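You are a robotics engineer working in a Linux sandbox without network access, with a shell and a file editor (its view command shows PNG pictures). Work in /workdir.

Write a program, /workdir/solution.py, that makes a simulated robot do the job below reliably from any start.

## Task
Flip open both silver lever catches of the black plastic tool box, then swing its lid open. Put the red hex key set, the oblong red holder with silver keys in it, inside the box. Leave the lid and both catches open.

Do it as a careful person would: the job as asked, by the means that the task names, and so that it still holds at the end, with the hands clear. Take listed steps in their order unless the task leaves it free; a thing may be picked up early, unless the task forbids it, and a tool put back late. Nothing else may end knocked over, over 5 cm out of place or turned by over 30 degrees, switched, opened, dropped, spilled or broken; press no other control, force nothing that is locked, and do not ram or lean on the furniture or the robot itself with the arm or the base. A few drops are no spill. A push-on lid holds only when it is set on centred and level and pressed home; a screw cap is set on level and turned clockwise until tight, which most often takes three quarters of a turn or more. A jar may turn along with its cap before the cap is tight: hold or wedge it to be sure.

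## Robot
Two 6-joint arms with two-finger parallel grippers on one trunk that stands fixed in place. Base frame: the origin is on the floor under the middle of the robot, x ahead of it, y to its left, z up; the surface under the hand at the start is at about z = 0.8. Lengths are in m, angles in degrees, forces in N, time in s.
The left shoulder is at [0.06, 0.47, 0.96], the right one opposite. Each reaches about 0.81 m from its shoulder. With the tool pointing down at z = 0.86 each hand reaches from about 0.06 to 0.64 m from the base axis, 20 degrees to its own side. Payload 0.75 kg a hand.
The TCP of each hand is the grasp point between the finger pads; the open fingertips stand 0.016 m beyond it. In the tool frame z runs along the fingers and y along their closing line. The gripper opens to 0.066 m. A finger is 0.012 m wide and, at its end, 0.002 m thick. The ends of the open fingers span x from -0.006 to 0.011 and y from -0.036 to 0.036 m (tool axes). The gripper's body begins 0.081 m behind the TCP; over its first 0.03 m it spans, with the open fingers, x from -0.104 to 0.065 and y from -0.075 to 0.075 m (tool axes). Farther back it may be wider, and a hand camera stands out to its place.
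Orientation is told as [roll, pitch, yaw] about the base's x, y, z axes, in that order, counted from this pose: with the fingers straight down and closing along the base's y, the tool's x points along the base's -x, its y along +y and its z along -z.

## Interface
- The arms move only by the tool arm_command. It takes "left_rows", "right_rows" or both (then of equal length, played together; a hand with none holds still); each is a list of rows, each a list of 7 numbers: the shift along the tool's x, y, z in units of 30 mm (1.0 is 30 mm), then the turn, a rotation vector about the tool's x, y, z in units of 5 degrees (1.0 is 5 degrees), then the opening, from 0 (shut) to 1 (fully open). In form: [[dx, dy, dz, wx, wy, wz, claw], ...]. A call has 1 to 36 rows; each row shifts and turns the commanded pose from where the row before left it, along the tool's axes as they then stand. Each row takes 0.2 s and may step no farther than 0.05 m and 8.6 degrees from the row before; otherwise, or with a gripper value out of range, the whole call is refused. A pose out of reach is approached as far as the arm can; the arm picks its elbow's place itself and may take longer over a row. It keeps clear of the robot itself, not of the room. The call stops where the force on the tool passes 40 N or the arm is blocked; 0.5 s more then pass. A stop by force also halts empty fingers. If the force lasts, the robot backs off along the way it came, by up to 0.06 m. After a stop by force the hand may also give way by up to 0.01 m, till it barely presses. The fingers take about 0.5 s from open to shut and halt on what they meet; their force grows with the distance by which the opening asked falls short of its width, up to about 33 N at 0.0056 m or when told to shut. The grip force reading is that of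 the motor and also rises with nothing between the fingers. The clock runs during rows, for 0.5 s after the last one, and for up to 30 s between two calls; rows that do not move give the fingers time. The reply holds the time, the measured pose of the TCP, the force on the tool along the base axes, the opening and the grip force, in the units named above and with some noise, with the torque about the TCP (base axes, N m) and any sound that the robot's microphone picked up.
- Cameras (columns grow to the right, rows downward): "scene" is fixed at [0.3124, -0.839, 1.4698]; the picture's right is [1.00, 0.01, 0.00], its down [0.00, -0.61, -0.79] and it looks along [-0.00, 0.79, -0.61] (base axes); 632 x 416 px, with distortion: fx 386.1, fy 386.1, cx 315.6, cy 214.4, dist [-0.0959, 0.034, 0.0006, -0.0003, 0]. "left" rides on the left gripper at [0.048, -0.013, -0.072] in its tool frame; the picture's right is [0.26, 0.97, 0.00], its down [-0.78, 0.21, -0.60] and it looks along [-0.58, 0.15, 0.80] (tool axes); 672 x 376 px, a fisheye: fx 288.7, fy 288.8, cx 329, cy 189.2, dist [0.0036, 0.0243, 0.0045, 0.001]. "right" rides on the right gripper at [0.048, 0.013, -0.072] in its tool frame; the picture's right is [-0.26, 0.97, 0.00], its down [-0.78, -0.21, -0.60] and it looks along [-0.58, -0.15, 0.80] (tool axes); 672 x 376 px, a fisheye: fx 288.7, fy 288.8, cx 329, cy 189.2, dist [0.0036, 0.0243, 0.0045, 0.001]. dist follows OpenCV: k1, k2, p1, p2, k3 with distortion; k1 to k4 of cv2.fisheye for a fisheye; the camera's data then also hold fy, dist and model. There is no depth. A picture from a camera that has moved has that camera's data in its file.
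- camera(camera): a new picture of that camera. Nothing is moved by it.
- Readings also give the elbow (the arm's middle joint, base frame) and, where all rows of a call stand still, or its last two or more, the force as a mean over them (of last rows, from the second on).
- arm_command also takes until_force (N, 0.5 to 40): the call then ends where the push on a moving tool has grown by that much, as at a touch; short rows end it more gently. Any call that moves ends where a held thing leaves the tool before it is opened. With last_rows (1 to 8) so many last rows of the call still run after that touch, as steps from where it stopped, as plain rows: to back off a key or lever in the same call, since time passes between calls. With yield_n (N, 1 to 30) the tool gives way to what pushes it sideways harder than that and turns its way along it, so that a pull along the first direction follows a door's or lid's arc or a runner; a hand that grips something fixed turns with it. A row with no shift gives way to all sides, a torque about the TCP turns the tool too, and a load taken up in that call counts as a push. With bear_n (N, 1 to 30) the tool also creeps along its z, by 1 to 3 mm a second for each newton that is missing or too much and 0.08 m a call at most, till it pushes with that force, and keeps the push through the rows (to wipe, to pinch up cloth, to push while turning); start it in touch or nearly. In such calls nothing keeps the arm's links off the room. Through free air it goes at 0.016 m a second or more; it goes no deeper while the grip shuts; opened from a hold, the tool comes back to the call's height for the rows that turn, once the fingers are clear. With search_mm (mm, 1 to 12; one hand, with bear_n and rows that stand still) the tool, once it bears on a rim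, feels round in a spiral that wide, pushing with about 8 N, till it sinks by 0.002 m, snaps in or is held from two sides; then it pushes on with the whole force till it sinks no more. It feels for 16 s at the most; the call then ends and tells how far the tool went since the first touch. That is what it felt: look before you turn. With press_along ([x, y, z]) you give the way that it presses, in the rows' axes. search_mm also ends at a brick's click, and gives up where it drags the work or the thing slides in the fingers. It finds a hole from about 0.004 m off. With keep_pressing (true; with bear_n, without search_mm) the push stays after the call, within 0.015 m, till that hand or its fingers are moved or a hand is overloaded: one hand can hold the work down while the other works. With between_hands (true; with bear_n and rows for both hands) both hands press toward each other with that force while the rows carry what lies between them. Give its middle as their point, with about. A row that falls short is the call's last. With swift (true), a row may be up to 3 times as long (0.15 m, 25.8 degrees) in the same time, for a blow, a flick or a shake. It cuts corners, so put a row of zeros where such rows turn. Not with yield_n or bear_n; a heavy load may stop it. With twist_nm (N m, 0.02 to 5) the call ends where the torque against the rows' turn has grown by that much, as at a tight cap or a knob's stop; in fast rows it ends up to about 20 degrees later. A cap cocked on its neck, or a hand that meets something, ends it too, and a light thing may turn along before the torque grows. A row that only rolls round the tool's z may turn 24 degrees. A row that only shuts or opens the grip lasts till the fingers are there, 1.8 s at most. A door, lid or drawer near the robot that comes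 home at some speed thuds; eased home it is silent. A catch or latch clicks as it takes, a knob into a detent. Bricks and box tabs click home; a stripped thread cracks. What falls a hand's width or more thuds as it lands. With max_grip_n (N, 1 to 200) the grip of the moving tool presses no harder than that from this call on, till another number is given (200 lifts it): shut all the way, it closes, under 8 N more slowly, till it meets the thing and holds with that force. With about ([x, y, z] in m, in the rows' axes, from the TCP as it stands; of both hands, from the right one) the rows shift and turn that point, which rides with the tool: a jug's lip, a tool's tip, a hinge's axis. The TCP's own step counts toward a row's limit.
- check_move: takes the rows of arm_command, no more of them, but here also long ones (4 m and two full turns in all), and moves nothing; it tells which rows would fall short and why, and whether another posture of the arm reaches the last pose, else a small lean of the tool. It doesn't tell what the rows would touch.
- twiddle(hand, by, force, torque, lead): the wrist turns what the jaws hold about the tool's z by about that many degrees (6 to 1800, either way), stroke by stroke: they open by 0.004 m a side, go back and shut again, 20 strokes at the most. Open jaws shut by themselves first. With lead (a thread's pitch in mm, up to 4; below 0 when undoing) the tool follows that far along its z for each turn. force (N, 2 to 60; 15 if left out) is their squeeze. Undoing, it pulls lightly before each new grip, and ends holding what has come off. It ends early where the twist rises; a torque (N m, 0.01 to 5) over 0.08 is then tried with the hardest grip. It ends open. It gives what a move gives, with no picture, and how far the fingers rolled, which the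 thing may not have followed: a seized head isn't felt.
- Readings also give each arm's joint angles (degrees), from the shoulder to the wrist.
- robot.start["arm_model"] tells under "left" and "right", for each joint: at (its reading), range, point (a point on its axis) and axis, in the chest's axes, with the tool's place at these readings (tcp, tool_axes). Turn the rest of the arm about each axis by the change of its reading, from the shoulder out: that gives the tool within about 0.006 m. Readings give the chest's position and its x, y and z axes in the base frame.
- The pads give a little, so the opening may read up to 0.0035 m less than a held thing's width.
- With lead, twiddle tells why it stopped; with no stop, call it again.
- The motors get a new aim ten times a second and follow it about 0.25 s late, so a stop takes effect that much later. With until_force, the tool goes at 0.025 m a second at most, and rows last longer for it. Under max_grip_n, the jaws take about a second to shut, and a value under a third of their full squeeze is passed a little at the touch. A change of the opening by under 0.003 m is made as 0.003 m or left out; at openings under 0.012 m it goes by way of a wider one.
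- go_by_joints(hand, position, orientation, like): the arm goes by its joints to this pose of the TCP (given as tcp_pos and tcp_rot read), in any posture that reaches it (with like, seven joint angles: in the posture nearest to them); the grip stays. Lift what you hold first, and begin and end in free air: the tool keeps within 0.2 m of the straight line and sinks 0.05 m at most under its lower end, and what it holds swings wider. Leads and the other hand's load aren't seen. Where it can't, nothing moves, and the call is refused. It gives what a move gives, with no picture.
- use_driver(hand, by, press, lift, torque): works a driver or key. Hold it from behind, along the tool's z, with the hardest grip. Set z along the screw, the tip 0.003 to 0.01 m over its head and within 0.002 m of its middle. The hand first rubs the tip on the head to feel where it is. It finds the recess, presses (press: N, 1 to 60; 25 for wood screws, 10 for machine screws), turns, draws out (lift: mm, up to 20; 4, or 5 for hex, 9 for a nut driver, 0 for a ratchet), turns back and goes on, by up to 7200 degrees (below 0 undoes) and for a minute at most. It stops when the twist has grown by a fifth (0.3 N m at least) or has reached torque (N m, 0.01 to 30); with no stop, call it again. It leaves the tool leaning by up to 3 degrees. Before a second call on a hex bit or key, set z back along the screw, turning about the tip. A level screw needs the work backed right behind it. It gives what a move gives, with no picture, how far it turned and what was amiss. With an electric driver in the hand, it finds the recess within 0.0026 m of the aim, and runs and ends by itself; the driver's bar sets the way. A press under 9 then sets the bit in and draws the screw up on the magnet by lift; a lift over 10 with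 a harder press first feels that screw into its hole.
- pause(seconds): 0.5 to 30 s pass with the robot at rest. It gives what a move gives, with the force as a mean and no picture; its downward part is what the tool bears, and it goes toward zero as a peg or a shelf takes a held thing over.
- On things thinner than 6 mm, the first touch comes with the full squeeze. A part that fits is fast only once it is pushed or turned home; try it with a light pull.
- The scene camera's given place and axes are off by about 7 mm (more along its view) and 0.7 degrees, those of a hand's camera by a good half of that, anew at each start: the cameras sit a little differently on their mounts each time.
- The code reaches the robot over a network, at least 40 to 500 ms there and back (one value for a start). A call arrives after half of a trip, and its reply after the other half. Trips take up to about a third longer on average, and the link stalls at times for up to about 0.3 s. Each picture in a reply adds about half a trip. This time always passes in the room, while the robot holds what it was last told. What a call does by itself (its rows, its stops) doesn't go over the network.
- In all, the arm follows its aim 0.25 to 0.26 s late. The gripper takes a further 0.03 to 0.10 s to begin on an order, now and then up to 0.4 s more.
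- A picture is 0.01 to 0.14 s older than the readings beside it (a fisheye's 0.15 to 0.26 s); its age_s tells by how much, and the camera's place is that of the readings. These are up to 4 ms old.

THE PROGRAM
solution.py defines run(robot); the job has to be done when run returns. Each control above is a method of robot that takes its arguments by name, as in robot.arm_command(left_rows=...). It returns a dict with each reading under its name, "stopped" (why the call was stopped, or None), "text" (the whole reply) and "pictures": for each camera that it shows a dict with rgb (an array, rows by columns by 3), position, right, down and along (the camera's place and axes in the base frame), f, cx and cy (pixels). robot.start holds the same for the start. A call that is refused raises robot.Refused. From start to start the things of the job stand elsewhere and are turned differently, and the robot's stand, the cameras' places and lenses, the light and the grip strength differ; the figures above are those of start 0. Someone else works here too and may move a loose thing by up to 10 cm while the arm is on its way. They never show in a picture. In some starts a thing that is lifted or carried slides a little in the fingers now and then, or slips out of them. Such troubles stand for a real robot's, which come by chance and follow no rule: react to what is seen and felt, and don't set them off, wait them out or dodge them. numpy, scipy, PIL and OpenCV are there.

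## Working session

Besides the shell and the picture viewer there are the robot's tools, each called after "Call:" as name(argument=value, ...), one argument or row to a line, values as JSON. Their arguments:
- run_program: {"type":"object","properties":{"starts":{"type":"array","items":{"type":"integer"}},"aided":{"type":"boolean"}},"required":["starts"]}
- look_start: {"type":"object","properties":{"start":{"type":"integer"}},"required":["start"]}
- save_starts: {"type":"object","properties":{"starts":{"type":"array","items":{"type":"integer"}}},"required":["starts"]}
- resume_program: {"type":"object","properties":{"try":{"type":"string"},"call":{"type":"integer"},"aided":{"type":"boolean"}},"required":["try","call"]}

Start 0 reads:
time: 0.0
left_tcp_pos: [0.3969, 0.4699, 1.1065]
left_tcp_rot: [0.0, 0.5, 0.0]
left_contact_force: [-0.2, -0.2, 0.2]
left_ft_torque: [0.02, -0.02, 0.0]
left_finger_gap: 0.066
left_finger_force: 0.2
left_joint angles: [0.0, -3.3, 0.0, 85.0, 0.0, 98.9, 0.0]
left_elbow: [0.1019, 0.4702, 1.263]
right_tcp_pos: [0.3058, -0.179, 1.1093]
right_tcp_rot: [-0.5, 0.3, 0.0]
right_contact_force: [-0.2, 0.4, -0.8]
right_ft_torque: [-0.01, -0.03, 0.02]
right_finger_gap: 0.066
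right_finger_force: 0.1
right_joint angles: [49.9, 5.5, 0.0, 73.6, -0.1, 101.4, 49.8]
right_elbow: [0.1171, -0.4028, 1.2529]
chest position: [0.0002, 0.0001, 0.9601]
chest axes: [[1.0, 0.0, 0.0], [0.0, 1.0, 0.0], [0.0, 0.0, 1.0]]
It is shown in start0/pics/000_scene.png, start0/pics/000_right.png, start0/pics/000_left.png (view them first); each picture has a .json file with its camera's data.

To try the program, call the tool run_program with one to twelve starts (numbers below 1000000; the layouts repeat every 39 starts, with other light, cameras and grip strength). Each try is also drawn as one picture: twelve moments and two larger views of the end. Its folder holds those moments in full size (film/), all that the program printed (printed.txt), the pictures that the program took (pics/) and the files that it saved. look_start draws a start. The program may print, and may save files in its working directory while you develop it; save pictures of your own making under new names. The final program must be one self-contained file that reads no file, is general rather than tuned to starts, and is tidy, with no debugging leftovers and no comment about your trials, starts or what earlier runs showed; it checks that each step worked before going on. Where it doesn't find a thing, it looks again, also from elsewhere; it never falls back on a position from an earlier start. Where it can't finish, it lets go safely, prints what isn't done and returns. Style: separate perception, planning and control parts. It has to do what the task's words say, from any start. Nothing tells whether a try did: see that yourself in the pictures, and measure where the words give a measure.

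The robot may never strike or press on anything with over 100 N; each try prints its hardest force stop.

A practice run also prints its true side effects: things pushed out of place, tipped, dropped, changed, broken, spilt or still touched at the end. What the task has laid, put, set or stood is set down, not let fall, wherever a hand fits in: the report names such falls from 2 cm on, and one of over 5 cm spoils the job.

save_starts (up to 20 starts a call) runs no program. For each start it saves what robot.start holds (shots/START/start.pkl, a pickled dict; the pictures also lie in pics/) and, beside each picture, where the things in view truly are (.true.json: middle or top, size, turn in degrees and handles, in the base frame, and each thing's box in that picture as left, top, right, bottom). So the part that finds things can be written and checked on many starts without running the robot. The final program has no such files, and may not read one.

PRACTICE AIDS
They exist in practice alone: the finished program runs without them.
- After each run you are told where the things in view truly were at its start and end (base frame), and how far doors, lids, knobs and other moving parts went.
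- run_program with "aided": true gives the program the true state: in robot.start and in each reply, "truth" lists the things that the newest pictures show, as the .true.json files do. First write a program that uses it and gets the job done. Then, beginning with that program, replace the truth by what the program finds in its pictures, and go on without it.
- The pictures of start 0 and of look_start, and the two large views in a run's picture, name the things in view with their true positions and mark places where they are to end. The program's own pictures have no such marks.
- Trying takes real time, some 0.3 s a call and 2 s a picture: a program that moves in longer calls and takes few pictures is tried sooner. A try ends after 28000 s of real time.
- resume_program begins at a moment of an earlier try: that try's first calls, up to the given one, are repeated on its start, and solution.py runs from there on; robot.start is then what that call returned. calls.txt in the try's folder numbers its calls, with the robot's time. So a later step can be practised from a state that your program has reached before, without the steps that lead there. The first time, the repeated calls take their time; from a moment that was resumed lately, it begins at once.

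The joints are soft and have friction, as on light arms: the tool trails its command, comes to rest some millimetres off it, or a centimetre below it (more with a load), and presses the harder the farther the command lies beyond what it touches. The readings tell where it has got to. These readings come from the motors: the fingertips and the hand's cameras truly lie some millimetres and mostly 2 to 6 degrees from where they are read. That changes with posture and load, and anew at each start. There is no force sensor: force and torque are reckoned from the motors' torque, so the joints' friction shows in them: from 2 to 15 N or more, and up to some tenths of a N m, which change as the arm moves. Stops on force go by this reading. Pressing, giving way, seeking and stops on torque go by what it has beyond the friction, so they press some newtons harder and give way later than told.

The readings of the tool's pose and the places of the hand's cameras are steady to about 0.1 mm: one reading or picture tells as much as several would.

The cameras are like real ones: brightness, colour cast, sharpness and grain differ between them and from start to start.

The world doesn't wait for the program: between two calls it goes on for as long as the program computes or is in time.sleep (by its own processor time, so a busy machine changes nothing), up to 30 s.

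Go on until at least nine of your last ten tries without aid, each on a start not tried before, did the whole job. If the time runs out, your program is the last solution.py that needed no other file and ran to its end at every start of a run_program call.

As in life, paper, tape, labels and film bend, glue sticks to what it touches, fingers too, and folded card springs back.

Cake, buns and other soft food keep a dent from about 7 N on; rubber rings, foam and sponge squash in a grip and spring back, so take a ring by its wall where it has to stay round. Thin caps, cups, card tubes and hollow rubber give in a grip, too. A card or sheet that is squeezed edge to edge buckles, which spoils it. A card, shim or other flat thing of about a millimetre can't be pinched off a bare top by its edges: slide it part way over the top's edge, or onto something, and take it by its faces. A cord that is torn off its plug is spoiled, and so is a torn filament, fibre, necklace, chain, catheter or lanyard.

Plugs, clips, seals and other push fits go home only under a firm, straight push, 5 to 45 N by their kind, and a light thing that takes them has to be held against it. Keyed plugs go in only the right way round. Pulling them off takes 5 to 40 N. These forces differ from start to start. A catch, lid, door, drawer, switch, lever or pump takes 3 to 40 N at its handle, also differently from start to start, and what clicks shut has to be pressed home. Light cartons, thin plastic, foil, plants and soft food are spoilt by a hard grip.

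```bash
cd /workdir; ls -laR . | head -50; cat start0/pics/*.json; nproc; free -g; python -V; pip list 2>/dev/null
```

```text
.:
total 16
drwxr-xr-x  4 agent agent 4096 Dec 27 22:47 .
drwxr-xr-x 22 root  root  4096 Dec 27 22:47 ..
drwxr-xr-x  2 agent agent 4096 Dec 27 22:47 pics
drwxr-xr-x  3 agent agent 4096 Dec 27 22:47 start0

./pics:
total 8
drwxr-xr-x 2 agent agent 4096 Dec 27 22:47 .
drwxr-xr-x 4 agent agent 4096 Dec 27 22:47 ..

./start0:
total 12
drwxr-xr-x 3 agent agent 4096 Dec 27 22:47 .
drwxr-xr-x 4 agent agent 4096 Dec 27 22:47 ..
drwxr-xr-x 2 agent agent 4096 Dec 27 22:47 pics

./start0/pics:
total 1196
drwxr-xr-x 2 agent agent   4096 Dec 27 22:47 .
drwxr-xr-x 3 agent agent   4096 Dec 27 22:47 ..
-rw-r--r-- 1 agent agent    270 Jan  1  1970 000_left.json
-rw-r--r-- 1 agent agent 358712 Jan  1  1970 000_left.png
-rw-r--r-- 1 agent agent    274 Jan  1  1970 000_right.json
-rw-r--r-- 1 agent agent 402613 Jan  1  1970 000_right.png
-rw-r--r-- 1 agent agent    271 Jan  1  1970 000_scene.json
-rw-r--r-- 1 agent agent 435623 Jan  1  1970 000_scene.png
{"position": [0.3507, 0.458, 1.1791], "right": [-0.255, 0.9669, 0.0004], "down": [0.7813, 0.2058, 0.5893], "along": [0.5697, 0.1506, -0.8079], "f": 288.7, "cx": 329.0, "cy": 189.2, "fy": 288.8, "dist": [0.0036, 0.0243, 0.0045, 0.001], "model": "fisheye", "age_s": 0.197}{"position": [0.2579, -0.1647, 1.183], "right": [0.2573, 0.9663, -0.0114], "down": [0.7781, -0.2001, 0.5954], "along": [0.5731, -0.1621, -0.8033], "f": 288.7, "cx": 329.0, "cy": 189.2, "fy": 288.8, "dist": [0.0036, 0.0243, 0.0045, 0.001], "model": "fisheye", "age_s": 0.202}{"position": [0.3124, -0.839, 1.4698], "right": [1.0, 0.006, 0.0], "down": [0.0037, -0.6077, -0.7941], "along": [-0.0048, 0.7941, -0.6077], "f": 386.1, "cx": 315.6, "cy": 214.4, "fy":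 386.1, "dist": [-0.0959, 0.034, 0.0006, -0.0003, 0], "model": "radial", "age_s": 0.054}2
               total        used        free      shared  buff/cache   available
Mem:               3           0           3           0           0           3
Swap:              0           0           0
Python 3.13.15
```

View /workdir/start0/pics/000_scene.png

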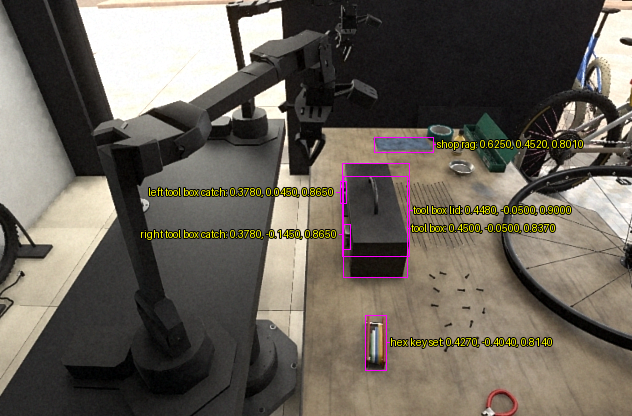

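View /workdir/start0/pics/000_right.png

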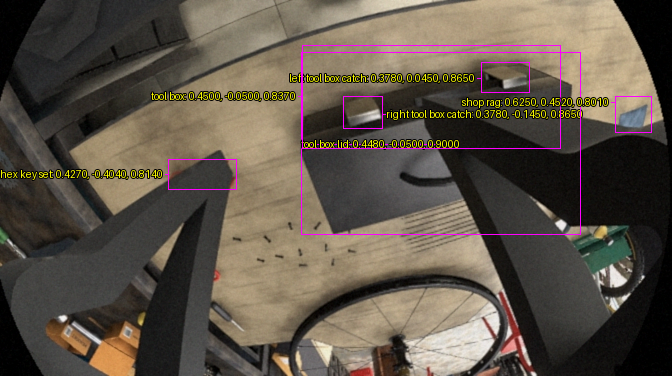

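View /workdir/start0/pics/000_left.png

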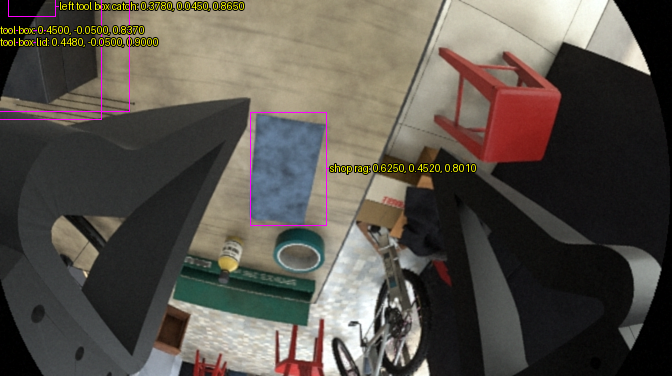

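Call:
save_starts(
  starts=[0,1,2,3,4,5,6,7,8,9,10,11,12,13,14,15,16,17,18,19],
)

```text
shots/0: start.pkl, pics/000_scene.true.json, pics/000_right.true.json, pics/000_left.true.json
shots/1: start.pkl, pics/000_scene.true.json, pics/000_right.true.json, pics/000_left.true.json
shots/2: start.pkl, pics/000_scene.true.json, pics/000_right.true.json, pics/000_left.true.json
shots/3: start.pkl, pics/000_scene.true.json, pics/000_right.true.json, pics/000_left.true.json
shots/4: start.pkl, pics/000_scene.true.json, pics/000_right.true.json, pics/000_left.true.json
shots/5: start.pkl, pics/000_scene.true.json, pics/000_right.true.json, pics/000_left.true.json
shots/6: start.pkl, pics/000_scene.true.json, pics/000_right.true.json, pics/000_left.true.json
shots/7: start.pkl, pics/000_scene.true.json, pics/000_right.true.json, pics/000_left.true.json
shots/8: start.pkl, pics/000_scene.true.json, pics/000_right.true.json, pics/000_left.true.json
shots/9: start.pkl, pics/000_scene.true.json, pics/000_right.true.json, pics/000_left.true.json
shots/10: start.pkl, pics/000_scene.true.json, pics/000_right.true.json, pics/000_left.true.json
shots/11: start.pkl, pics/000_scene.true.json, pics/000_right.true.json, pics/000_left.true.json
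shots/12: start.pkl, pics/000_scene.true.json, pics/000_right.true.json, pics/000_left.true.json
shots/13: start.pkl, pics/000_scene.true.json, pics/000_right.true.json, pics/000_left.true.json
shots/14: start.pkl, pics/000_scene.true.json, pics/000_right.true.json, pics/000_left.true.json
shots/15: start.pkl, pics/000_scene.true.json, pics/000_right.true.json, pics/000_left.true.json
shots/16: start.pkl, pics/000_scene.true.json, pics/000_right.true.json, pics/000_left.true.json
shots/17: start.pkl, pics/000_scene.true.json, pics/000_right.true.json, pics/000_left.true.json
shots/18: start.pkl, pics/000_scene.true.json, pics/000_right.true.json, pics/000_left.true.json
shots/19: start.pkl, pics/000_scene.true.json, pics/000_right.true.json, pics/000_left.true.json
```

```bash
cd /workdir; ls -R shots | head -40; ls pics | head; python -c "import numpy, scipy, cv2, PIL; print(numpy.__version__, scipy.__version__, cv2.__version__, PIL.__version__)"; python -c "import matplotlib"; python -c "import mujoco"; python -c "import sklearn"; python -c "import torch"; which gcc g++
```

```text
shots:
0
1
10
11
12
13
14
15
16
17
18
19
2
3
4
5
6
7
8
9

shots/0:
pics
start.pkl

shots/0/pics:
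000_left.json
000_left.png
000_left.true.json
000_right.json
000_right.png
000_right.true.json
000_scene.json
000_scene.png
000_scene.true.json

shots/1:
pics
start.pkl
2.3.5 1.16.1 4.12.0 12.3.0Traceback (most recent call last):
  File "<string>", line 1, in <module>
    import matplotlib
ModuleNotFoundError: No module named 'matplotlib'
Traceback (most recent call last):
  File "<string>", line 1, in <module>
    import sklearn
ModuleNotFoundError: No module named 'sklearn'
Traceback (most recent call last):
  File "<string>", line 1, in <module>
    import torch
ModuleNotFoundError: No module named 'torch'
which: no gcc in (/usr/local/sbin:/usr/local/bin:/usr/sbin:/usr/bin:/sbin:/bin)
which: no g++ in (/usr/local/sbin:/usr/local/bin:/usr/sbin:/usr/bin:/sbin:/bin)
```

Call:
save_starts(
  starts=[20,21,22,23,24,25,26,27,28,29,30,31,32,33,34,35,36,37,38],
)

```text
shots/20: start.pkl, pics/000_scene.true.json, pics/000_right.true.json, pics/000_left.true.json
shots/21: start.pkl, pics/000_scene.true.json, pics/000_right.true.json, pics/000_left.true.json
shots/22: start.pkl, pics/000_scene.true.json, pics/000_right.true.json, pics/000_left.true.json
shots/23: start.pkl, pics/000_scene.true.json, pics/000_right.true.json, pics/000_left.true.json
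shots/24: start.pkl, pics/000_scene.true.json, pics/000_right.true.json, pics/000_left.true.json
shots/25: start.pkl, pics/000_scene.true.json, pics/000_right.true.json, pics/000_left.true.json
shots/26: start.pkl, pics/000_scene.true.json, pics/000_right.true.json, pics/000_left.true.json
shots/27: start.pkl, pics/000_scene.true.json, pics/000_right.true.json, pics/000_left.true.json
shots/28: start.pkl, pics/000_scene.true.json, pics/000_right.true.json, pics/000_left.true.json
shots/29: start.pkl, pics/000_scene.true.json, pics/000_right.true.json, pics/000_left.true.json
shots/30: start.pkl, pics/000_scene.true.json, pics/000_right.true.json, pics/000_left.true.json
shots/31: start.pkl, pics/000_scene.true.json, pics/000_right.true.json, pics/000_left.true.json
shots/32: start.pkl, pics/000_scene.true.json, pics/000_right.true.json, pics/000_left.true.json
shots/33: start.pkl, pics/000_scene.true.json, pics/000_right.true.json, pics/000_left.true.json
shots/34: start.pkl, pics/000_scene.true.json, pics/000_right.true.json, pics/000_left.true.json
shots/35: start.pkl, pics/000_scene.true.json, pics/000_right.true.json, pics/000_left.true.json
shots/36: start.pkl, pics/000_scene.true.json, pics/000_right.true.json, pics/000_left.true.json
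shots/37: start.pkl, pics/000_scene.true.json, pics/000_right.true.json, pics/000_left.true.json
shots/38: start.pkl, pics/000_scene.true.json, pics/000_right.true.json, pics/000_left.true.json
```

```bash
cd /workdir; cat shots/0/pics/000_scene.true.json; echo; python -c "
import pickle, pprint
s=pickle.load(open('shots/0/start.pkl','rb'))
for k,v in s.items():
    if k=='pictures':
        for c,p in v.items():
            print(c,{kk:(vv if kk!='rgb' else vv.shape) for kk,vv in p.items()})
    else: print(k,':',pprint.pformat(v,width=200))
"
```

```text
{"time_s": 0.0, "things": [{"name": "left tool box catch", "centre": [0.378, 0.045, 0.865], "handles": [[0.38, 0.045, 0.885]], "moves": "turns", "axis": [0.0, -1.0, 0.0], "pivot": [0.383, 0.045, 0.841], "now": 0.0, "shut_open": [0.0, 80.0], "box": [340, 181, 346, 203]}, {"name": "right tool box catch", "centre": [0.378, -0.145, 0.865], "handles": [[0.38, -0.145, 0.885]], "moves": "turns", "axis": [0.0, -1.0, 0.0], "pivot": [0.383, -0.145, 0.841], "now": 0.0, "shut_open": [0.0, 80.0], "box": [343, 224, 350, 249]}, {"name": "tool box lid", "centre": [0.448, -0.05, 0.9], "handles": [[0.38, -0.05, 0.876]], "moves": "turns", "axis": [0.0, 1.0, 0.0], "pivot": [0.514, -0.05, 0.87], "now": -0.0, "shut_open": [0.0, 105.0], "box": [342, 163, 409, 256]}, {"name": "hex key set", "centre": [0.427, -0.404, 0.814], "size": [0.105, 0.036, 0.028], "yaw": 84.0, "tilt": 0, "foot_top_z": [0.8, 0.828], "box": [365, 315, 386, 370]}, {"name": "tool box", "centre": [0.45, -0.05, 0.837], "size": [0.34, 0.137, 0.074], "yaw": -90.0, "tilt": 0, "foot_top_z": [0.8, 0.874], "box": [343, 176, 407, 277]}, {"name": "shop rag", "centre": [0.625, 0.452, 0.801], "corners": [[0.729, 0.407, 0.801], [0.72, 0.506, 0.801], [0.521, 0.494, 0.801], [0.528, 0.395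, 0.801]], "top_z": 0.808, "own_corners": [[0.521, 0.494, 0.801], [0.522, 0.494, 0.803], [0.721, 0.503, 0.802], [0.72, 0.506, 0.801]], "lies_open": 0.52, "box": [374, 137, 433, 152]}]}
stopped : None
text : ('time: 0.0\n'
 'left_tcp_pos: [0.3969, 0.4699, 1.1065]\n'
 'left_tcp_rot: [0.0, 0.5, 0.0]\n'
 'left_contact_force: [-0.2, -0.2, 0.2]\n'
 'left_ft_torque: [0.02, -0.02, 0.0]\n'
 'left_finger_gap: 0.066\n'
 'left_finger_force: 0.2\n'
 'left_joint angles: [0.0, -3.3, 0.0, 85.0, 0.0, 98.9, 0.0]\n'
 'left_elbow: [0.1019, 0.4702, 1.263]\n'
 'right_tcp_pos: [0.3058, -0.179, 1.1093]\n'
 'right_tcp_rot: [-0.5, 0.3, 0.0]\n'
 'right_contact_force: [-0.2, 0.4, -0.8]\n'
 'right_ft_torque: [-0.01, -0.03, 0.02]\n'
 'right_finger_gap: 0.066\n'
 'right_finger_force: 0.1\n'
 'right_joint angles: [49.9, 5.5, 0.0, 73.6, -0.1, 101.4, 49.8]\n'
 'right_elbow: [0.1171, -0.4028, 1.2529]\n'
 'chest position: [0.0002, 0.0001, 0.9601]\n'
 'chest axes: [[1.0, 0.0, 0.0], [0.0, 1.0, 0.0], [0.0, 0.0, 1.0]]')
time : 0.0
left_tcp_pos : [0.3969, 0.4699, 1.1065]
left_tcp_rot : [0.0, 0.5, 0.0]
left_contact_force : [-0.2, -0.2, 0.2]
left_ft_torque : [0.02, -0.02, 0.0]
left_finger_gap : 0.066
left_finger_force : 0.2
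left_joint angles : [0.0, -3.3, 0.0, 85.0, 0.0, 98.9, 0.0]
left_elbow : [0.1019, 0.4702, 1.263]
right_tcp_pos : [0.3058, -0.179, 1.1093]
right_tcp_rot : [-0.5, 0.3, 0.0]
right_contact_force : [-0.2, 0.4, -0.8]
right_ft_torque : [-0.01, -0.03, 0.02]
right_finger_gap : 0.066
right_finger_force : 0.1
right_joint angles : [49.9, 5.5, 0.0, 73.6, -0.1, 101.4, 49.8]
right_elbow : [0.1171, -0.4028, 1.2529]
chest position : [0.0002, 0.0001, 0.9601]
chest axes : [[1.0, 0.0, 0.0], [0.0, 1.0, 0.0], [0.0, 0.0, 1.0]]
scene {'position': array([ 0.3124, -0.839 ,  1.4698]), 'right': array([1.   , 0.006, 0.   ]), 'down': array([ 0.0037, -0.6077, -0.7941]), 'along': array([-0.0048,  0.7941, -0.6077]), 'f': 386.1, 'cx': 315.6, 'cy': 214.4, 'fy': 386.1, 'dist': array([-0.0959,  0.034 ,  0.0006, -0.0003,  0.    ]), 'model': 'radial', 'age_s': 0.054, 'rgb': (416, 632, 3)}
right {'position': array([ 0.2579, -0.1647,  1.183 ]), 'right': array([ 0.2573,  0.9663, -0.0114]), 'down': array([ 0.7781, -0.2001,  0.5954]), 'along': array([ 0.5731, -0.1621, -0.8033]), 'f': 288.7, 'cx': 329.0, 'cy': 189.2, 'fy': 288.8, 'dist': array([0.0036, 0.0243, 0.0045, 0.001 ]), 'model': 'fisheye', 'age_s': 0.202, 'rgb': (376, 672, 3)}
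left {'position': array([0.3507, 0.458 , 1.1791]), 'right': array([-2.550e-01,  9.669e-01,  4.000e-04]), 'down': array([0.7813, 0.2058, 0.5893]), 'along': array([ 0.5697,  0.1506, -0.8079]), 'f': 288.7, 'cx': 329.0, 'cy': 189.2, 'fy': 288.8, 'dist': array([0.0036, 0.0243, 0.0045, 0.001 ]), 'model': 'fisheye', 'age_s': 0.197, 'rgb': (376, 672, 3)}
arm_model : {'left': {'at': [-0.01, -3.33, 0.0, 85.04, 0.04, 98.89, -0.03],
          'axis': [[0.0, 0.0, -1.0], [-0.0001, 1.0, 0.0], [0.0, 0.0, 0.0], [-0.0001, 1.0, 0.0], [-0.9895, -0.0001, -0.1443], [0.0, 1.0, -0.0007], [0.0103, 0.0007, 0.9999]],
          'point': [[0.06, 0.47, -0.0481], [0.06, 0.47, 0.0], [0.06, 0.47, 0.0], [0.102, 0.47, 0.303], [0.2999, 0.47, 0.3318], [0.3989, 0.47, 0.3462], [0.3978, 0.47, 0.2415]],
          'range': [[-175.0, 175.0], [-104.0, 70.0], [0.0, 0.0], [2.0, 178.0], [-175.0, 175.0], [-105.0, 126.0], [-175.0, 175.0]],
          'slides': [False, False, False, False, False, False, False],
          'tcp': [0.3969, 0.4699, 0.1465],
          'tool_axes': [[-1.0, -0.0002, 0.0095], [-0.0002, 1.0, -0.0007], [-0.0095, -0.0007, -1.0]]},
 'right': {'at': [49.85, 5.53, 0.0, 73.64, -0.1, 101.44, 49.8],
           'axis': [[0.0, 0.0, 1.0], [-0.7644, 0.6448, 0.0], [0.0, 0.0, 0.0], [-0.7644, 0.6448, 0.0], [0.6333, 0.7508, 0.1878], [-0.7642, 0.645, -0.0017], [-0.0057, -0.0093, -0.9999]],
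           'point': [[0.06, -0.47, -0.048], [0.06, -0.47, 0.0], [0.06, -0.47, 0.0], [0.1169, -0.4026, 0.2929], [0.2435, -0.2524, 0.3304], [0.3069, -0.1774, 0.3492], [0.3063, -0.1783, 0.2445]],
           'range': [[-175.0, 175.0], [-104.0, 70.0], [0.0, 0.0], [2.0, 178.0], [-175.0, 175.0], [-105.0, 126.0], [-175.0, 175.0]],
           'slides': [False, False, False, False, False, False, False],
           'tcp': [0.3058, -0.1792, 0.1495],
           'tool_axes': [[-1.0, 0.0003, 0.0049], [0.0002, 1.0, -0.0093], [-0.0049, -0.0093, -0.9999]]}}
```

```bash
cd /workdir; mkdir -p dev view; cat > dev/summ.py <<'E'
import json,pickle,numpy as np
for s in range(39):
    t={}
    for c in ['left','right','scene']:
        for x in json.load(open(f'shots/{s}/pics/000_{c}.true.json'))['things']: t[x['name']]=x
    st=pickle.load(open(f'shots/{s}/start.pkl','rb'))
    b=t['tool box'];h=t.get('hex key set');l=t['tool box lid'];cl=t['left tool box catch'];cr=t['right tool box catch']
    print(s,'box',b['centre'],b['size'],b['yaw'],'| hex',h['centre'],h['size'],h['yaw'],'| cam',st['pictures']['scene']['position'], [k for k in t if 'tool box' not in k and k!='hex key set'])
    print('     L',cl['pivot'],cl['handles'],'R',cr['pivot'],'lid',l['centre'],l['pivot'],l['handles'],l['shut_open'],cl['shut_open'],'R tcp',st['right_tcp_pos'],st['left_tcp_pos'],st['chest position'])
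E
python dev/summ.py
python - <<'E'
import cv2,numpy as np
for k in range(0,39,12):
    ims=[]
    for s in range(k,min(k+12,39)):
        im=cv2.imread(f'/workdir/shots/{s}/pics/000_scene.png'); cv2.putText(im,str(s),(5,25),0,0.9,(0,255,255),2); ims.append(im)
    while len(ims)<12: ims.append(ims[0]*0)
    cv2.imwrite(f'/workdir/view/m{k}.png',np.vstack([np.hstack(ims[i:i+3]) for i in range(0,12,3)]))
E
```

```text
0 box [0.45, -0.05, 0.837] [0.34, 0.137, 0.074] -90.0 | hex [0.427, -0.404, 0.814] [0.105, 0.036, 0.028] 84.0 | cam [ 0.3124 -0.839   1.4698] ['shop rag']
     L [0.383, 0.045, 0.841] [[0.38, 0.045, 0.885]] R [0.383, -0.145, 0.841] lid [0.448, -0.05, 0.9] [0.514, -0.05, 0.87] [[0.38, -0.05, 0.876]] [0.0, 105.0] [0.0, 80.0] R tcp [0.3058, -0.179, 1.1093] [0.3969, 0.4699, 1.1065] [0.0002, 0.0001, 0.9601]
1 box [0.45, -0.05, 0.837] [0.34, 0.137, 0.074] -90.0 | hex [0.446, -0.425, 0.814] [0.105, 0.036, 0.028] 24.0 | cam [ 0.0759 -1.0585  1.762 ] ['spoke']
     L [0.383, 0.045, 0.841] [[0.38, 0.045, 0.885]] R [0.383, -0.145, 0.841] lid [0.448, -0.05, 0.9] [0.514, -0.05, 0.87] [[0.38, -0.05, 0.876]] [0.0, 105.0] [0.0, 80.0] R tcp [0.2849, -0.2115, 1.1492] [0.2796, 0.0793, 1.1087] [-0.0001, -0.0001, 0.9599]
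2 box [0.4, -0.05, 0.837] [0.34, 0.137, 0.074] -90.0 | hex [0.387, -0.392, 0.814] [0.105, 0.036, 0.028] -79.0 | cam [ 0.3125 -0.8753  1.4037] ['spoke', 'spoke nipple']
     L [0.333, 0.045, 0.841] [[0.33, 0.045, 0.885]] R [0.333, -0.145, 0.841] lid [0.398, -0.05, 0.9] [0.464, -0.05, 0.87] [[0.33, -0.05, 0.876]] [0.0, 105.0] [0.0, 80.0] R tcp [0.3307, -0.2574, 1.1103] [0.2867, 0.0493, 1.1081] [0.0001, -0.0002, 0.96]
3 box [0.45, -0.05, 0.837] [0.34, 0.137, 0.074] -90.0 | hex [0.316, -0.371, 0.814] [0.105, 0.036, 0.028] -67.0 | cam [-0.4752 -0.6516  1.6761] []
     L [0.383, 0.045, 0.841] [[0.38, 0.045, 0.885]] R [0.383, -0.145, 0.841] lid [0.448, -0.05, 0.9] [0.514, -0.05, 0.87] [[0.38, -0.05, 0.876]] [0.0, 105.0] [0.0, 80.0] R tcp [0.2965, -0.1942, 1.1097] [0.2872, 0.0462, 1.1087] [-0.0, 0.0, 0.9601]
4 box [0.4, -0.05, 0.837] [0.34, 0.137, 0.074] -90.0 | hex [0.379, -0.465, 0.814] [0.105, 0.036, 0.028] 4.0 | cam [-0.3433 -0.3444  1.7061] ['shop rag', 'spoke nipple', 'spoke key', 'bottle cap', 'kitchen scale tare button', 'rim tape']
     L [0.334, 0.045, 0.841] [[0.331, 0.045, 0.885]] R [0.333, -0.145, 0.841] lid [0.398, -0.05, 0.9] [0.464, -0.05, 0.87] [[0.33, -0.05, 0.876]] [0.0, 105.0] [0.0, 80.0] R tcp [0.382, -0.3488, 1.1102] [0.3968, 0.4705, 1.1066] [-0.0, 0.0, 0.96]
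5 box [0.45, -0.05, 0.837] [0.34, 0.137, 0.074] -90.0 | hex [0.396, -0.413, 0.814] [0.105, 0.036, 0.028] -120.0 | cam [0.4097 0.4832 1.4702] ['spoke']
     L [0.384, 0.045, 0.841] [[0.381, 0.045, 0.885]] R [0.383, -0.145, 0.841] lid [0.448, -0.05, 0.9] [0.514, -0.05, 0.87] [[0.38, -0.05, 0.876]] [0.0, 105.0] [0.0, 80.0] R tcp [0.2925, -0.1992, 1.1525] [0.2839, 0.0624, 1.1082] [-0.0002, 0.0001, 0.9598]
6 box [0.4, -0.05, 0.837] [0.34, 0.137, 0.074] -90.0 | hex [0.341, -0.462, 0.814] [0.105, 0.036, 0.028] -28.0 | cam [0.2982 0.8182 1.6094] ['spoke', 'spoke nipple']
     L [0.333, 0.045, 0.841] [[0.33, 0.045, 0.885]] R [0.333, -0.145, 0.841] lid [0.398, -0.05, 0.9] [0.464, -0.05, 0.87] [[0.33, -0.05, 0.876]] [0.0, 105.0] [0.0, 80.0] R tcp [0.3377, -0.2465, 1.1102] [0.2833, 0.0657, 1.1082] [-0.0, -0.0, 0.9601]
7 box [0.45, -0.05, 0.837] [0.34, 0.137, 0.074] -90.0 | hex [0.479, -0.425, 0.814] [0.105, 0.036, 0.028] -142.0 | cam [0.4573 0.6761 1.8429] ['spoke']
     L [0.383, 0.045, 0.841] [[0.38, 0.045, 0.885]] R [0.383, -0.145, 0.841] lid [0.448, -0.05, 0.9] [0.514, -0.05, 0.87] [[0.38, -0.05, 0.876]] [0.0, 105.0] [0.0, 80.0] R tcp [0.3325, -0.2539, 1.11] [0.285, 0.055, 1.1088] [-0.0002, 0.0, 0.9599]
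8 box [0.45, -0.05, 0.837] [0.34, 0.137, 0.074] -90.0 | hex [0.328, -0.38, 0.814] [0.105, 0.036, 0.028] -113.0 | cam [0.4428 0.5606 1.8918] ['spoke']
     L [0.383, 0.045, 0.841] [[0.38, 0.045, 0.885]] R [0.383, -0.145, 0.841] lid [0.448, -0.05, 0.9] [0.514, -0.05, 0.87] [[0.38, -0.05, 0.876]] [0.0, 105.0] [0.0, 80.0] R tcp [0.3095, -0.1726, 1.1101] [0.2883, 0.0324, 1.1076] [-0.0001, -0.0002, 0.9602]
9 box [0.4, -0.05, 0.837] [0.34, 0.137, 0.074] -90.0 | hex [0.426, -0.399, 0.814] [0.105, 0.036, 0.028] 15.0 | cam [-0.2858 -0.4897  1.5476] ['spoke nipple', 'spoke']
     L [0.333, 0.045, 0.841] [[0.33, 0.045, 0.885]] R [0.333, -0.145, 0.841] lid [0.398, -0.05, 0.9] [0.464, -0.05, 0.87] [[0.33, -0.05, 0.876]] [0.0, 105.0] [0.0, 80.0] R tcp [0.3336, -0.2524, 1.1101] [0.284, 0.0613, 1.1092] [0.0, 0.0001, 0.9599]
10 box [0.4, -0.05, 0.837] [0.34, 0.137, 0.074] -90.0 | hex [0.393, -0.383, 0.814] [0.105, 0.036, 0.028] -150.0 | cam [ 0.1198 -0.7575  1.5464] ['spoke', 'spoke nipple']
     L [0.333, 0.045, 0.841] [[0.33, 0.045, 0.885]] R [0.333, -0.145, 0.841] lid [0.398, -0.05, 0.9] [0.464, -0.05, 0.87] [[0.33, -0.05, 0.876]] [0.0, 105.0] [0.0, 80.0] R tcp [0.2931, -0.2, 1.1364] [0.2875, 0.0426, 1.1082] [0.0001, 0.0, 0.9597]
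11 box [0.5, -0.05, 0.837] [0.34, 0.137, 0.074] -90.0 | hex [0.446, -0.301, 0.814] [0.105, 0.036, 0.028] 94.0 | cam [0.234  0.7647 1.6807] ['spoke']
     L [0.434, 0.045, 0.841] [[0.431, 0.045, 0.885]] R [0.433, -0.145, 0.841] lid [0.498, -0.05, 0.9] [0.564, -0.05, 0.87] [[0.43, -0.05, 0.876]] [0.0, 105.0] [0.0, 80.0] R tcp [0.3077, -0.1758, 1.1099] [0.2791, 0.0788, 1.1089] [-0.0001, -0.0, 0.9599]
12 box [0.4, -0.1, 0.837] [0.34, 0.137, 0.074] -90.0 | hex [0.279, -0.375, 0.814] [0.105, 0.036, 0.028] -119.0 | cam [-0.7518 -0.3847  1.6727] ['shop rag']
     L [0.333, -0.005, 0.841] [[0.33, -0.005, 0.885]] R [0.333, -0.195, 0.841] lid [0.398, -0.1, 0.9] [0.464, -0.1, 0.87] [[0.33, -0.1, 0.876]] [0.0, 105.0] [0.0, 80.0] R tcp [0.279, -0.2192, 1.1354] [0.3973, 0.4694, 1.1321] [-0.0001, 0.0001, 0.9599]
13 box [0.4, -0.05, 0.837] [0.34, 0.137, 0.074] -90.0 | hex [0.358, -0.331, 0.814] [0.105, 0.036, 0.028] -97.0 | cam [ 0.4816 -0.6564  1.5495] ['spoke', 'spoke nipple']
     L [0.333, 0.045, 0.841] [[0.33, 0.045, 0.885]] R [0.333, -0.145, 0.841] lid [0.398, -0.05, 0.9] [0.464, -0.05, 0.87] [[0.33, -0.05, 0.876]] [0.0, 105.0] [0.0, 80.0] R tcp [0.2865, -0.2089, 1.1368] [0.2827, 0.0678, 1.108] [-0.0, -0.0001, 0.9599]
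14 box [0.4, -0.05, 0.837] [0.34, 0.137, 0.074] -90.0 | hex [0.382, -0.299, 0.814] [0.105, 0.036, 0.028] -90.0 | cam [ 0.2704 -0.7787  1.4095] ['spoke nipple', 'spoke']
     L [0.334, 0.045, 0.841] [[0.331, 0.045, 0.885]] R [0.333, -0.145, 0.841] lid [0.398, -0.05, 0.9] [0.464, -0.05, 0.87] [[0.33, -0.05, 0.876]] [0.0, 105.0] [0.0, 80.0] R tcp [0.3755, -0.3101, 1.11] [0.2867, 0.0466, 1.1081] [-0.0001, -0.0001, 0.96]
15 box [0.45, -0.05, 0.837] [0.34, 0.137, 0.074] -90.0 | hex [0.496, -0.355, 0.814] [0.105, 0.036, 0.028] -105.0 | cam [ 0.0582 -1.1296  1.6124] ['spoke']
     L [0.383, 0.045, 0.841] [[0.38, 0.045, 0.885]] R [0.383, -0.145, 0.841] lid [0.448, -0.05, 0.9] [0.514, -0.05, 0.87] [[0.38, -0.05, 0.876]] [0.0, 105.0] [0.0, 80.0] R tcp [0.3012, -0.1868, 1.1098] [0.2829, 0.0651, 1.1079] [0.0, -0.0001, 0.9599]
16 box [0.5, -0.05, 0.837] [0.34, 0.137, 0.074] -90.0 | hex [0.528, -0.314, 0.814] [0.105, 0.036, 0.028] -21.0 | cam [ 0.3914 -0.715   1.5618] ['spoke']
     L [0.433, 0.045, 0.841] [[0.43, 0.045, 0.885]] R [0.433, -0.145, 0.841] lid [0.498, -0.05, 0.9] [0.564, -0.05, 0.87] [[0.43, -0.05, 0.876]] [0.0, 105.0] [0.0, 80.0] R tcp [0.2927, -0.1998, 1.1435] [0.2825, 0.0679, 1.108] [-0.0, -0.0, 0.96]
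17 box [0.5, -0.05, 0.837] [0.34, 0.137, 0.074] -90.0 | hex [0.549, -0.346, 0.814] [0.105, 0.036, 0.028] -50.0 | cam [0.3857 0.3649 1.6698] ['spoke']
     L [0.433, 0.045, 0.841] [[0.43, 0.045, 0.885]] R [0.433, -0.145, 0.841] lid [0.498, -0.05, 0.9] [0.564, -0.05, 0.87] [[0.43, -0.05, 0.876]] [0.0, 105.0] [0.0, 80.0] R tcp [0.3356, -0.2499, 1.1105] [0.2857, 0.0519, 1.1085] [-0.0, -0.0001, 0.96]
18 box [0.45, -0.05, 0.837] [0.34, 0.137, 0.074] -90.0 | hex [0.442, -0.289, 0.814] [0.105, 0.036, 0.028] 66.0 | cam [ 0.4111 -1.0875  1.5828] ['spoke']
     L [0.383, 0.045, 0.841] [[0.38, 0.045, 0.885]] R [0.383, -0.145, 0.841] lid [0.448, -0.05, 0.9] [0.514, -0.05, 0.87] [[0.38, -0.05, 0.876]] [0.0, 105.0] [0.0, 80.0] R tcp [0.296, -0.1947, 1.1099] [0.276, 0.0918, 1.1333] [-0.0002, 0.0001, 0.9601]
19 box [0.4, -0.05, 0.837] [0.34, 0.137, 0.074] -90.0 | hex [0.391, -0.353, 0.814] [0.105, 0.036, 0.028] -59.0 | cam [-0.2854 -0.4898  1.4888] ['spoke', 'spoke nipple']
     L [0.334, 0.045, 0.841] [[0.331, 0.045, 0.885]] R [0.333, -0.145, 0.841] lid [0.398, -0.05, 0.9] [0.464, -0.05, 0.87] [[0.33, -0.05, 0.876]] [0.0, 105.0] [0.0, 80.0] R tcp [0.3157, -0.2747, 1.1345] [0.2811, 0.072, 1.1087] [-0.0002, -0.0001, 0.9601]
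20 box [0.4, -0.1, 0.837] [0.34, 0.137, 0.074] -90.0 | hex [0.284, -0.393, 0.814] [0.105, 0.036, 0.028] 143.0 | cam [0.0327 0.649  1.6625] ['shop rag', 'spoke key', 'rim tape', 'bottle cap']
     L [0.333, -0.005, 0.841] [[0.33, -0.005, 0.885]] R [0.333, -0.195, 0.841] lid [0.398, -0.1, 0.9] [0.464, -0.1, 0.87] [[0.33, -0.1, 0.876]] [0.0, 105.0] [0.0, 80.0] R tcp [0.3955, -0.3693, 1.11] [0.3967, 0.4694, 1.1062] [-0.0001, -0.0001, 0.96]
21 box [0.45, -0.05, 0.837] [0.34, 0.137, 0.074] -90.0 | hex [0.404, -0.456, 0.814] [0.105, 0.036, 0.028] 65.0 | cam [ 0.3591 -0.9314  1.9337] ['spoke']
     L [0.383, 0.045, 0.841] [[0.38, 0.045, 0.885]] R [0.383, -0.145, 0.841] lid [0.448, -0.05, 0.9] [0.514, -0.05, 0.87] [[0.38, -0.05, 0.876]] [0.0, 105.0] [0.0, 80.0] R tcp [0.292, -0.2, 1.1107] [0.2888, 0.0345, 1.1075] [-0.0001, 0.0001, 0.96]
22 box [0.4, -0.05, 0.837] [0.34, 0.137, 0.074] -90.0 | hex [0.281, -0.314, 0.814] [0.105, 0.036, 0.028] -141.0 | cam [0.3172 0.853  1.5547] ['spoke']
     L [0.333, 0.045, 0.841] [[0.33, 0.045, 0.885]] R [0.333, -0.145, 0.841] lid [0.398, -0.05, 0.9] [0.464, -0.05, 0.87] [[0.33, -0.05, 0.876]] [0.0, 105.0] [0.0, 80.0] R tcp [0.2921, -0.2013, 1.1339] [0.2887, 0.0326, 1.1081] [0.0001, 0.0001, 0.9601]
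23 box [0.45, -0.05, 0.837] [0.34, 0.137, 0.074] -90.0 | hex [0.474, -0.454, 0.814] [0.105, 0.036, 0.028] 134.0 | cam [-0.1501  0.8917  1.9032] ['shop rag', 'spoke nipple']
     L [0.383, 0.045, 0.841] [[0.38, 0.045, 0.885]] R [0.383, -0.145, 0.841] lid [0.448, -0.05, 0.9] [0.514, -0.05, 0.87] [[0.38, -0.05, 0.876]] [0.0, 105.0] [0.0, 80.0] R tcp [0.299, -0.1901, 1.1104] [0.396, 0.4708, 1.1061] [-0.0001, 0.0001, 0.96]
24 box [0.5, -0.05, 0.837] [0.34, 0.137, 0.074] -90.0 | hex [0.546, -0.458, 0.814] [0.105, 0.036, 0.028] 135.0 | cam [ 0.368  -0.8606  1.5735] ['spoke']
     L [0.434, 0.045, 0.841] [[0.431, 0.045, 0.885]] R [0.433, -0.145, 0.841] lid [0.498, -0.05, 0.9] [0.564, -0.05, 0.87] [[0.43, -0.05, 0.876]] [0.0, 105.0] [0.0, 80.0] R tcp [0.2966, -0.1945, 1.1546] [0.2886, 0.0325, 1.1076] [-0.0002, 0.0001, 0.96]
25 box [0.4, -0.05, 0.837] [0.34, 0.137, 0.074] -90.0 | hex [0.423, -0.283, 0.814] [0.105, 0.036, 0.028] 132.0 | cam [-0.1952 -0.4209  1.6598] ['shop rag', 'bottle cap', 'spoke key', 'rim tape']
     L [0.334, 0.045, 0.841] [[0.331, 0.045, 0.885]] R [0.333, -0.145, 0.841] lid [0.398, -0.05, 0.9] [0.464, -0.05, 0.87] [[0.33, -0.05, 0.876]] [0.0, 105.0] [0.0, 80.0] R tcp [0.3684, -0.2977, 1.1106] [0.3966, 0.4697, 1.1058] [-0.0, -0.0, 0.9599]
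26 box [0.45, -0.05, 0.837] [0.34, 0.137, 0.074] -90.0 | hex [0.465, -0.292, 0.814] [0.105, 0.036, 0.028] 169.0 | cam [ 0.3515 -0.6764  1.5626] ['spoke', 'spoke nipple']
     L [0.383, 0.045, 0.841] [[0.38, 0.045, 0.885]] R [0.383, -0.145, 0.841] lid [0.448, -0.05, 0.9] [0.514, -0.05, 0.87] [[0.38, -0.05, 0.876]] [0.0, 105.0] [0.0, 80.0] R tcp [0.3057, -0.1798, 1.1096] [0.2851, 0.056, 1.1084] [0.0, 0.0, 0.9601]
27 box [0.4, -0.05, 0.837] [0.34, 0.137, 0.074] -90.0 | hex [0.285, -0.316, 0.814] [0.105, 0.036, 0.028] -32.0 | cam [-0.1867 -0.1747  2.0351] ['spoke nipple', 'spoke']
     L [0.334, 0.045, 0.841] [[0.331, 0.045, 0.885]] R [0.333, -0.145, 0.841] lid [0.398, -0.05, 0.9] [0.464, -0.05, 0.87] [[0.33, -0.05, 0.876]] [0.0, 105.0] [0.0, 80.0] R tcp [0.3271, -0.2614, 1.1106] [0.2845, 0.0592, 1.1085] [-0.0001, 0.0, 0.9598]
28 box [0.45, -0.05, 0.837] [0.34, 0.137, 0.074] -90.0 | hex [0.403, -0.47, 0.814] [0.105, 0.036, 0.028] -33.0 | cam [ 0.1032 -0.7706  1.5823] ['spoke']
     L [0.383, 0.045, 0.841] [[0.38, 0.045, 0.885]] R [0.383, -0.145, 0.841] lid [0.448, -0.05, 0.9] [0.514, -0.05, 0.87] [[0.38, -0.05, 0.876]] [0.0, 105.0] [0.0, 80.0] R tcp [0.3059, -0.179, 1.1094] [0.2863, 0.0488, 1.1082] [0.0, 0.0001, 0.9601]
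29 box [0.4, -0.1, 0.837] [0.34, 0.137, 0.074] -90.0 | hex [0.433, -0.483, 0.814] [0.105, 0.036, 0.028] 13.0 | cam [-0.4022 -0.2971  1.7113] ['shop rag', 'spoke', 'rim tape', 'bottle cap']
     L [0.333, -0.005, 0.841] [[0.33, -0.005, 0.885]] R [0.333, -0.195, 0.841] lid [0.398, -0.1, 0.9] [0.464, -0.1, 0.87] [[0.33, -0.1, 0.876]] [0.0, 105.0] [0.0, 80.0] R tcp [0.3245, -0.2641, 1.1104] [0.3963, 0.4699, 1.1049] [-0.0001, 0.0, 0.96]
30 box [0.4, -0.1, 0.837] [0.34, 0.137, 0.074] -90.0 | hex [0.323, -0.342, 0.814] [0.105, 0.036, 0.028] 164.0 | cam [-0.4605 -0.5614  1.85  ] ['shop rag', 'rim tape', 'bottle cap']
     L [0.333, -0.005, 0.841] [[0.33, -0.005, 0.885]] R [0.333, -0.195, 0.841] lid [0.398, -0.1, 0.9] [0.464, -0.1, 0.87] [[0.33, -0.1, 0.876]] [0.0, 105.0] [0.0, 80.0] R tcp [0.3603, -0.3074, 1.1103] [0.397, 0.4697, 1.105] [0.0001, 0.0, 0.9601]
31 box [0.4, -0.05, 0.837] [0.34, 0.137, 0.074] -90.0 | hex [0.318, -0.376, 0.814] [0.105, 0.036, 0.028] -38.0 | cam [-0.2067 -0.4826  1.5582] ['spoke', 'spoke nipple']
     L [0.334, 0.045, 0.841] [[0.331, 0.045, 0.885]] R [0.333, -0.145, 0.841] lid [0.398, -0.05, 0.9] [0.464, -0.05, 0.87] [[0.33, -0.05, 0.876]] [0.0, 105.0] [0.0, 80.0] R tcp [0.3031, -0.1838, 1.1379] [0.2856, 0.0522, 1.1087] [0.0, 0.0, 0.9599]
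32 box [0.4, -0.05, 0.837] [0.34, 0.137, 0.074] -90.0 | hex [0.405, -0.416, 0.814] [0.105, 0.036, 0.028] -97.0 | cam [-0.2136 -0.6047  1.5324] ['spoke nipple', 'spoke']
     L [0.333, 0.045, 0.841] [[0.33, 0.045, 0.885]] R [0.333, -0.145, 0.841] lid [0.398, -0.05, 0.9] [0.464, -0.05, 0.87] [[0.33, -0.05, 0.876]] [0.0, 105.0] [0.0, 80.0] R tcp [0.3381, -0.246, 1.1103] [0.2851, 0.0557, 1.1085] [0.0001, -0.0, 0.9602]
33 box [0.5, -0.05, 0.837] [0.34, 0.137, 0.074] -90.0 | hex [0.531, -0.399, 0.814] [0.105, 0.036, 0.028] 167.0 | cam [ 0.4106 -1.1731  1.6276] ['spoke']
     L [0.433, 0.045, 0.841] [[0.43, 0.045, 0.885]] R [0.433, -0.145, 0.841] lid [0.498, -0.05, 0.9] [0.564, -0.05, 0.87] [[0.43, -0.05, 0.876]] [0.0, 105.0] [0.0, 80.0] R tcp [0.3011, -0.1868, 1.1097] [0.2879, 0.0397, 1.1078] [0.0001, 0.0, 0.96]
34 box [0.45, -0.05, 0.837] [0.34, 0.137, 0.074] -90.0 | hex [0.333, -0.35, 0.814] [0.105, 0.036, 0.028] 104.0 | cam [ 0.2791 -0.8301  1.3983] ['spoke', 'spoke nipple']
     L [0.383, 0.045, 0.841] [[0.38, 0.045, 0.885]] R [0.383, -0.145, 0.841] lid [0.448, -0.05, 0.9] [0.514, -0.05, 0.87] [[0.38, -0.05, 0.876]] [0.0, 105.0] [0.0, 80.0] R tcp [0.3055, -0.1793, 1.1102] [0.2854, 0.0527, 1.1086] [-0.0, -0.0001, 0.96]
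35 box [0.45, -0.05, 0.837] [0.34, 0.137, 0.074] -90.0 | hex [0.468, -0.332, 0.814] [0.105, 0.036, 0.028] 101.0 | cam [ 0.2423 -0.8385  1.3981] ['spoke', 'spoke nipple']
     L [0.383, 0.045, 0.841] [[0.38, 0.045, 0.885]] R [0.383, -0.145, 0.841] lid [0.448, -0.05, 0.9] [0.514, -0.05, 0.87] [[0.38, -0.05, 0.876]] [0.0, 105.0] [0.0, 80.0] R tcp [0.2852, -0.2108, 1.1397] [0.2773, 0.0857, 1.1087] [-0.0001, -0.0, 0.96]
36 box [0.45, -0.05, 0.837] [0.34, 0.137, 0.074] -90.0 | hex [0.451, -0.358, 0.814] [0.105, 0.036, 0.028] -173.0 | cam [-0.0465 -0.5496  1.603 ] ['spoke nipple', 'spoke']
     L [0.383, 0.045, 0.841] [[0.38, 0.045, 0.885]] R [0.383, -0.145, 0.841] lid [0.448, -0.05, 0.9] [0.514, -0.05, 0.87] [[0.38, -0.05, 0.876]] [0.0, 105.0] [0.0, 80.0] R tcp [0.3637, -0.2857, 1.1103] [0.2849, 0.0562, 1.1086] [0.0001, -0.0, 0.96]
37 box [0.5, -0.05, 0.837] [0.34, 0.137, 0.074] -90.0 | hex [0.456, -0.399, 0.814] [0.105, 0.036, 0.028] 76.0 | cam [ 0.3082 -1.1588  1.6079] []
     L [0.434, 0.045, 0.841] [[0.431, 0.045, 0.885]] R [0.433, -0.145, 0.841] lid [0.498, -0.05, 0.9] [0.564, -0.05, 0.87] [[0.43, -0.05, 0.876]] [0.0, 105.0] [0.0, 80.0] R tcp [0.3125, -0.1673, 1.1297] [0.2806, 0.0747, 1.1088] [0.0002, 0.0, 0.96]
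38 box [0.45, -0.05, 0.837] [0.34, 0.137, 0.074] -90.0 | hex [0.478, -0.426, 0.814] [0.105, 0.036, 0.028] 83.0 | cam [ 0.2725 -1.1486  2.2755] ['spoke']
     L [0.383, 0.045, 0.841] [[0.38, 0.045, 0.885]] R [0.383, -0.145, 0.841] lid [0.448, -0.05, 0.9] [0.514, -0.05, 0.87] [[0.38, -0.05, 0.876]] [0.0, 105.0] [0.0, 80.0] R tcp [0.2767, -0.2217, 1.1674] [0.2825, 0.0672, 1.1085] [0.0, 0.0001, 0.96]
```

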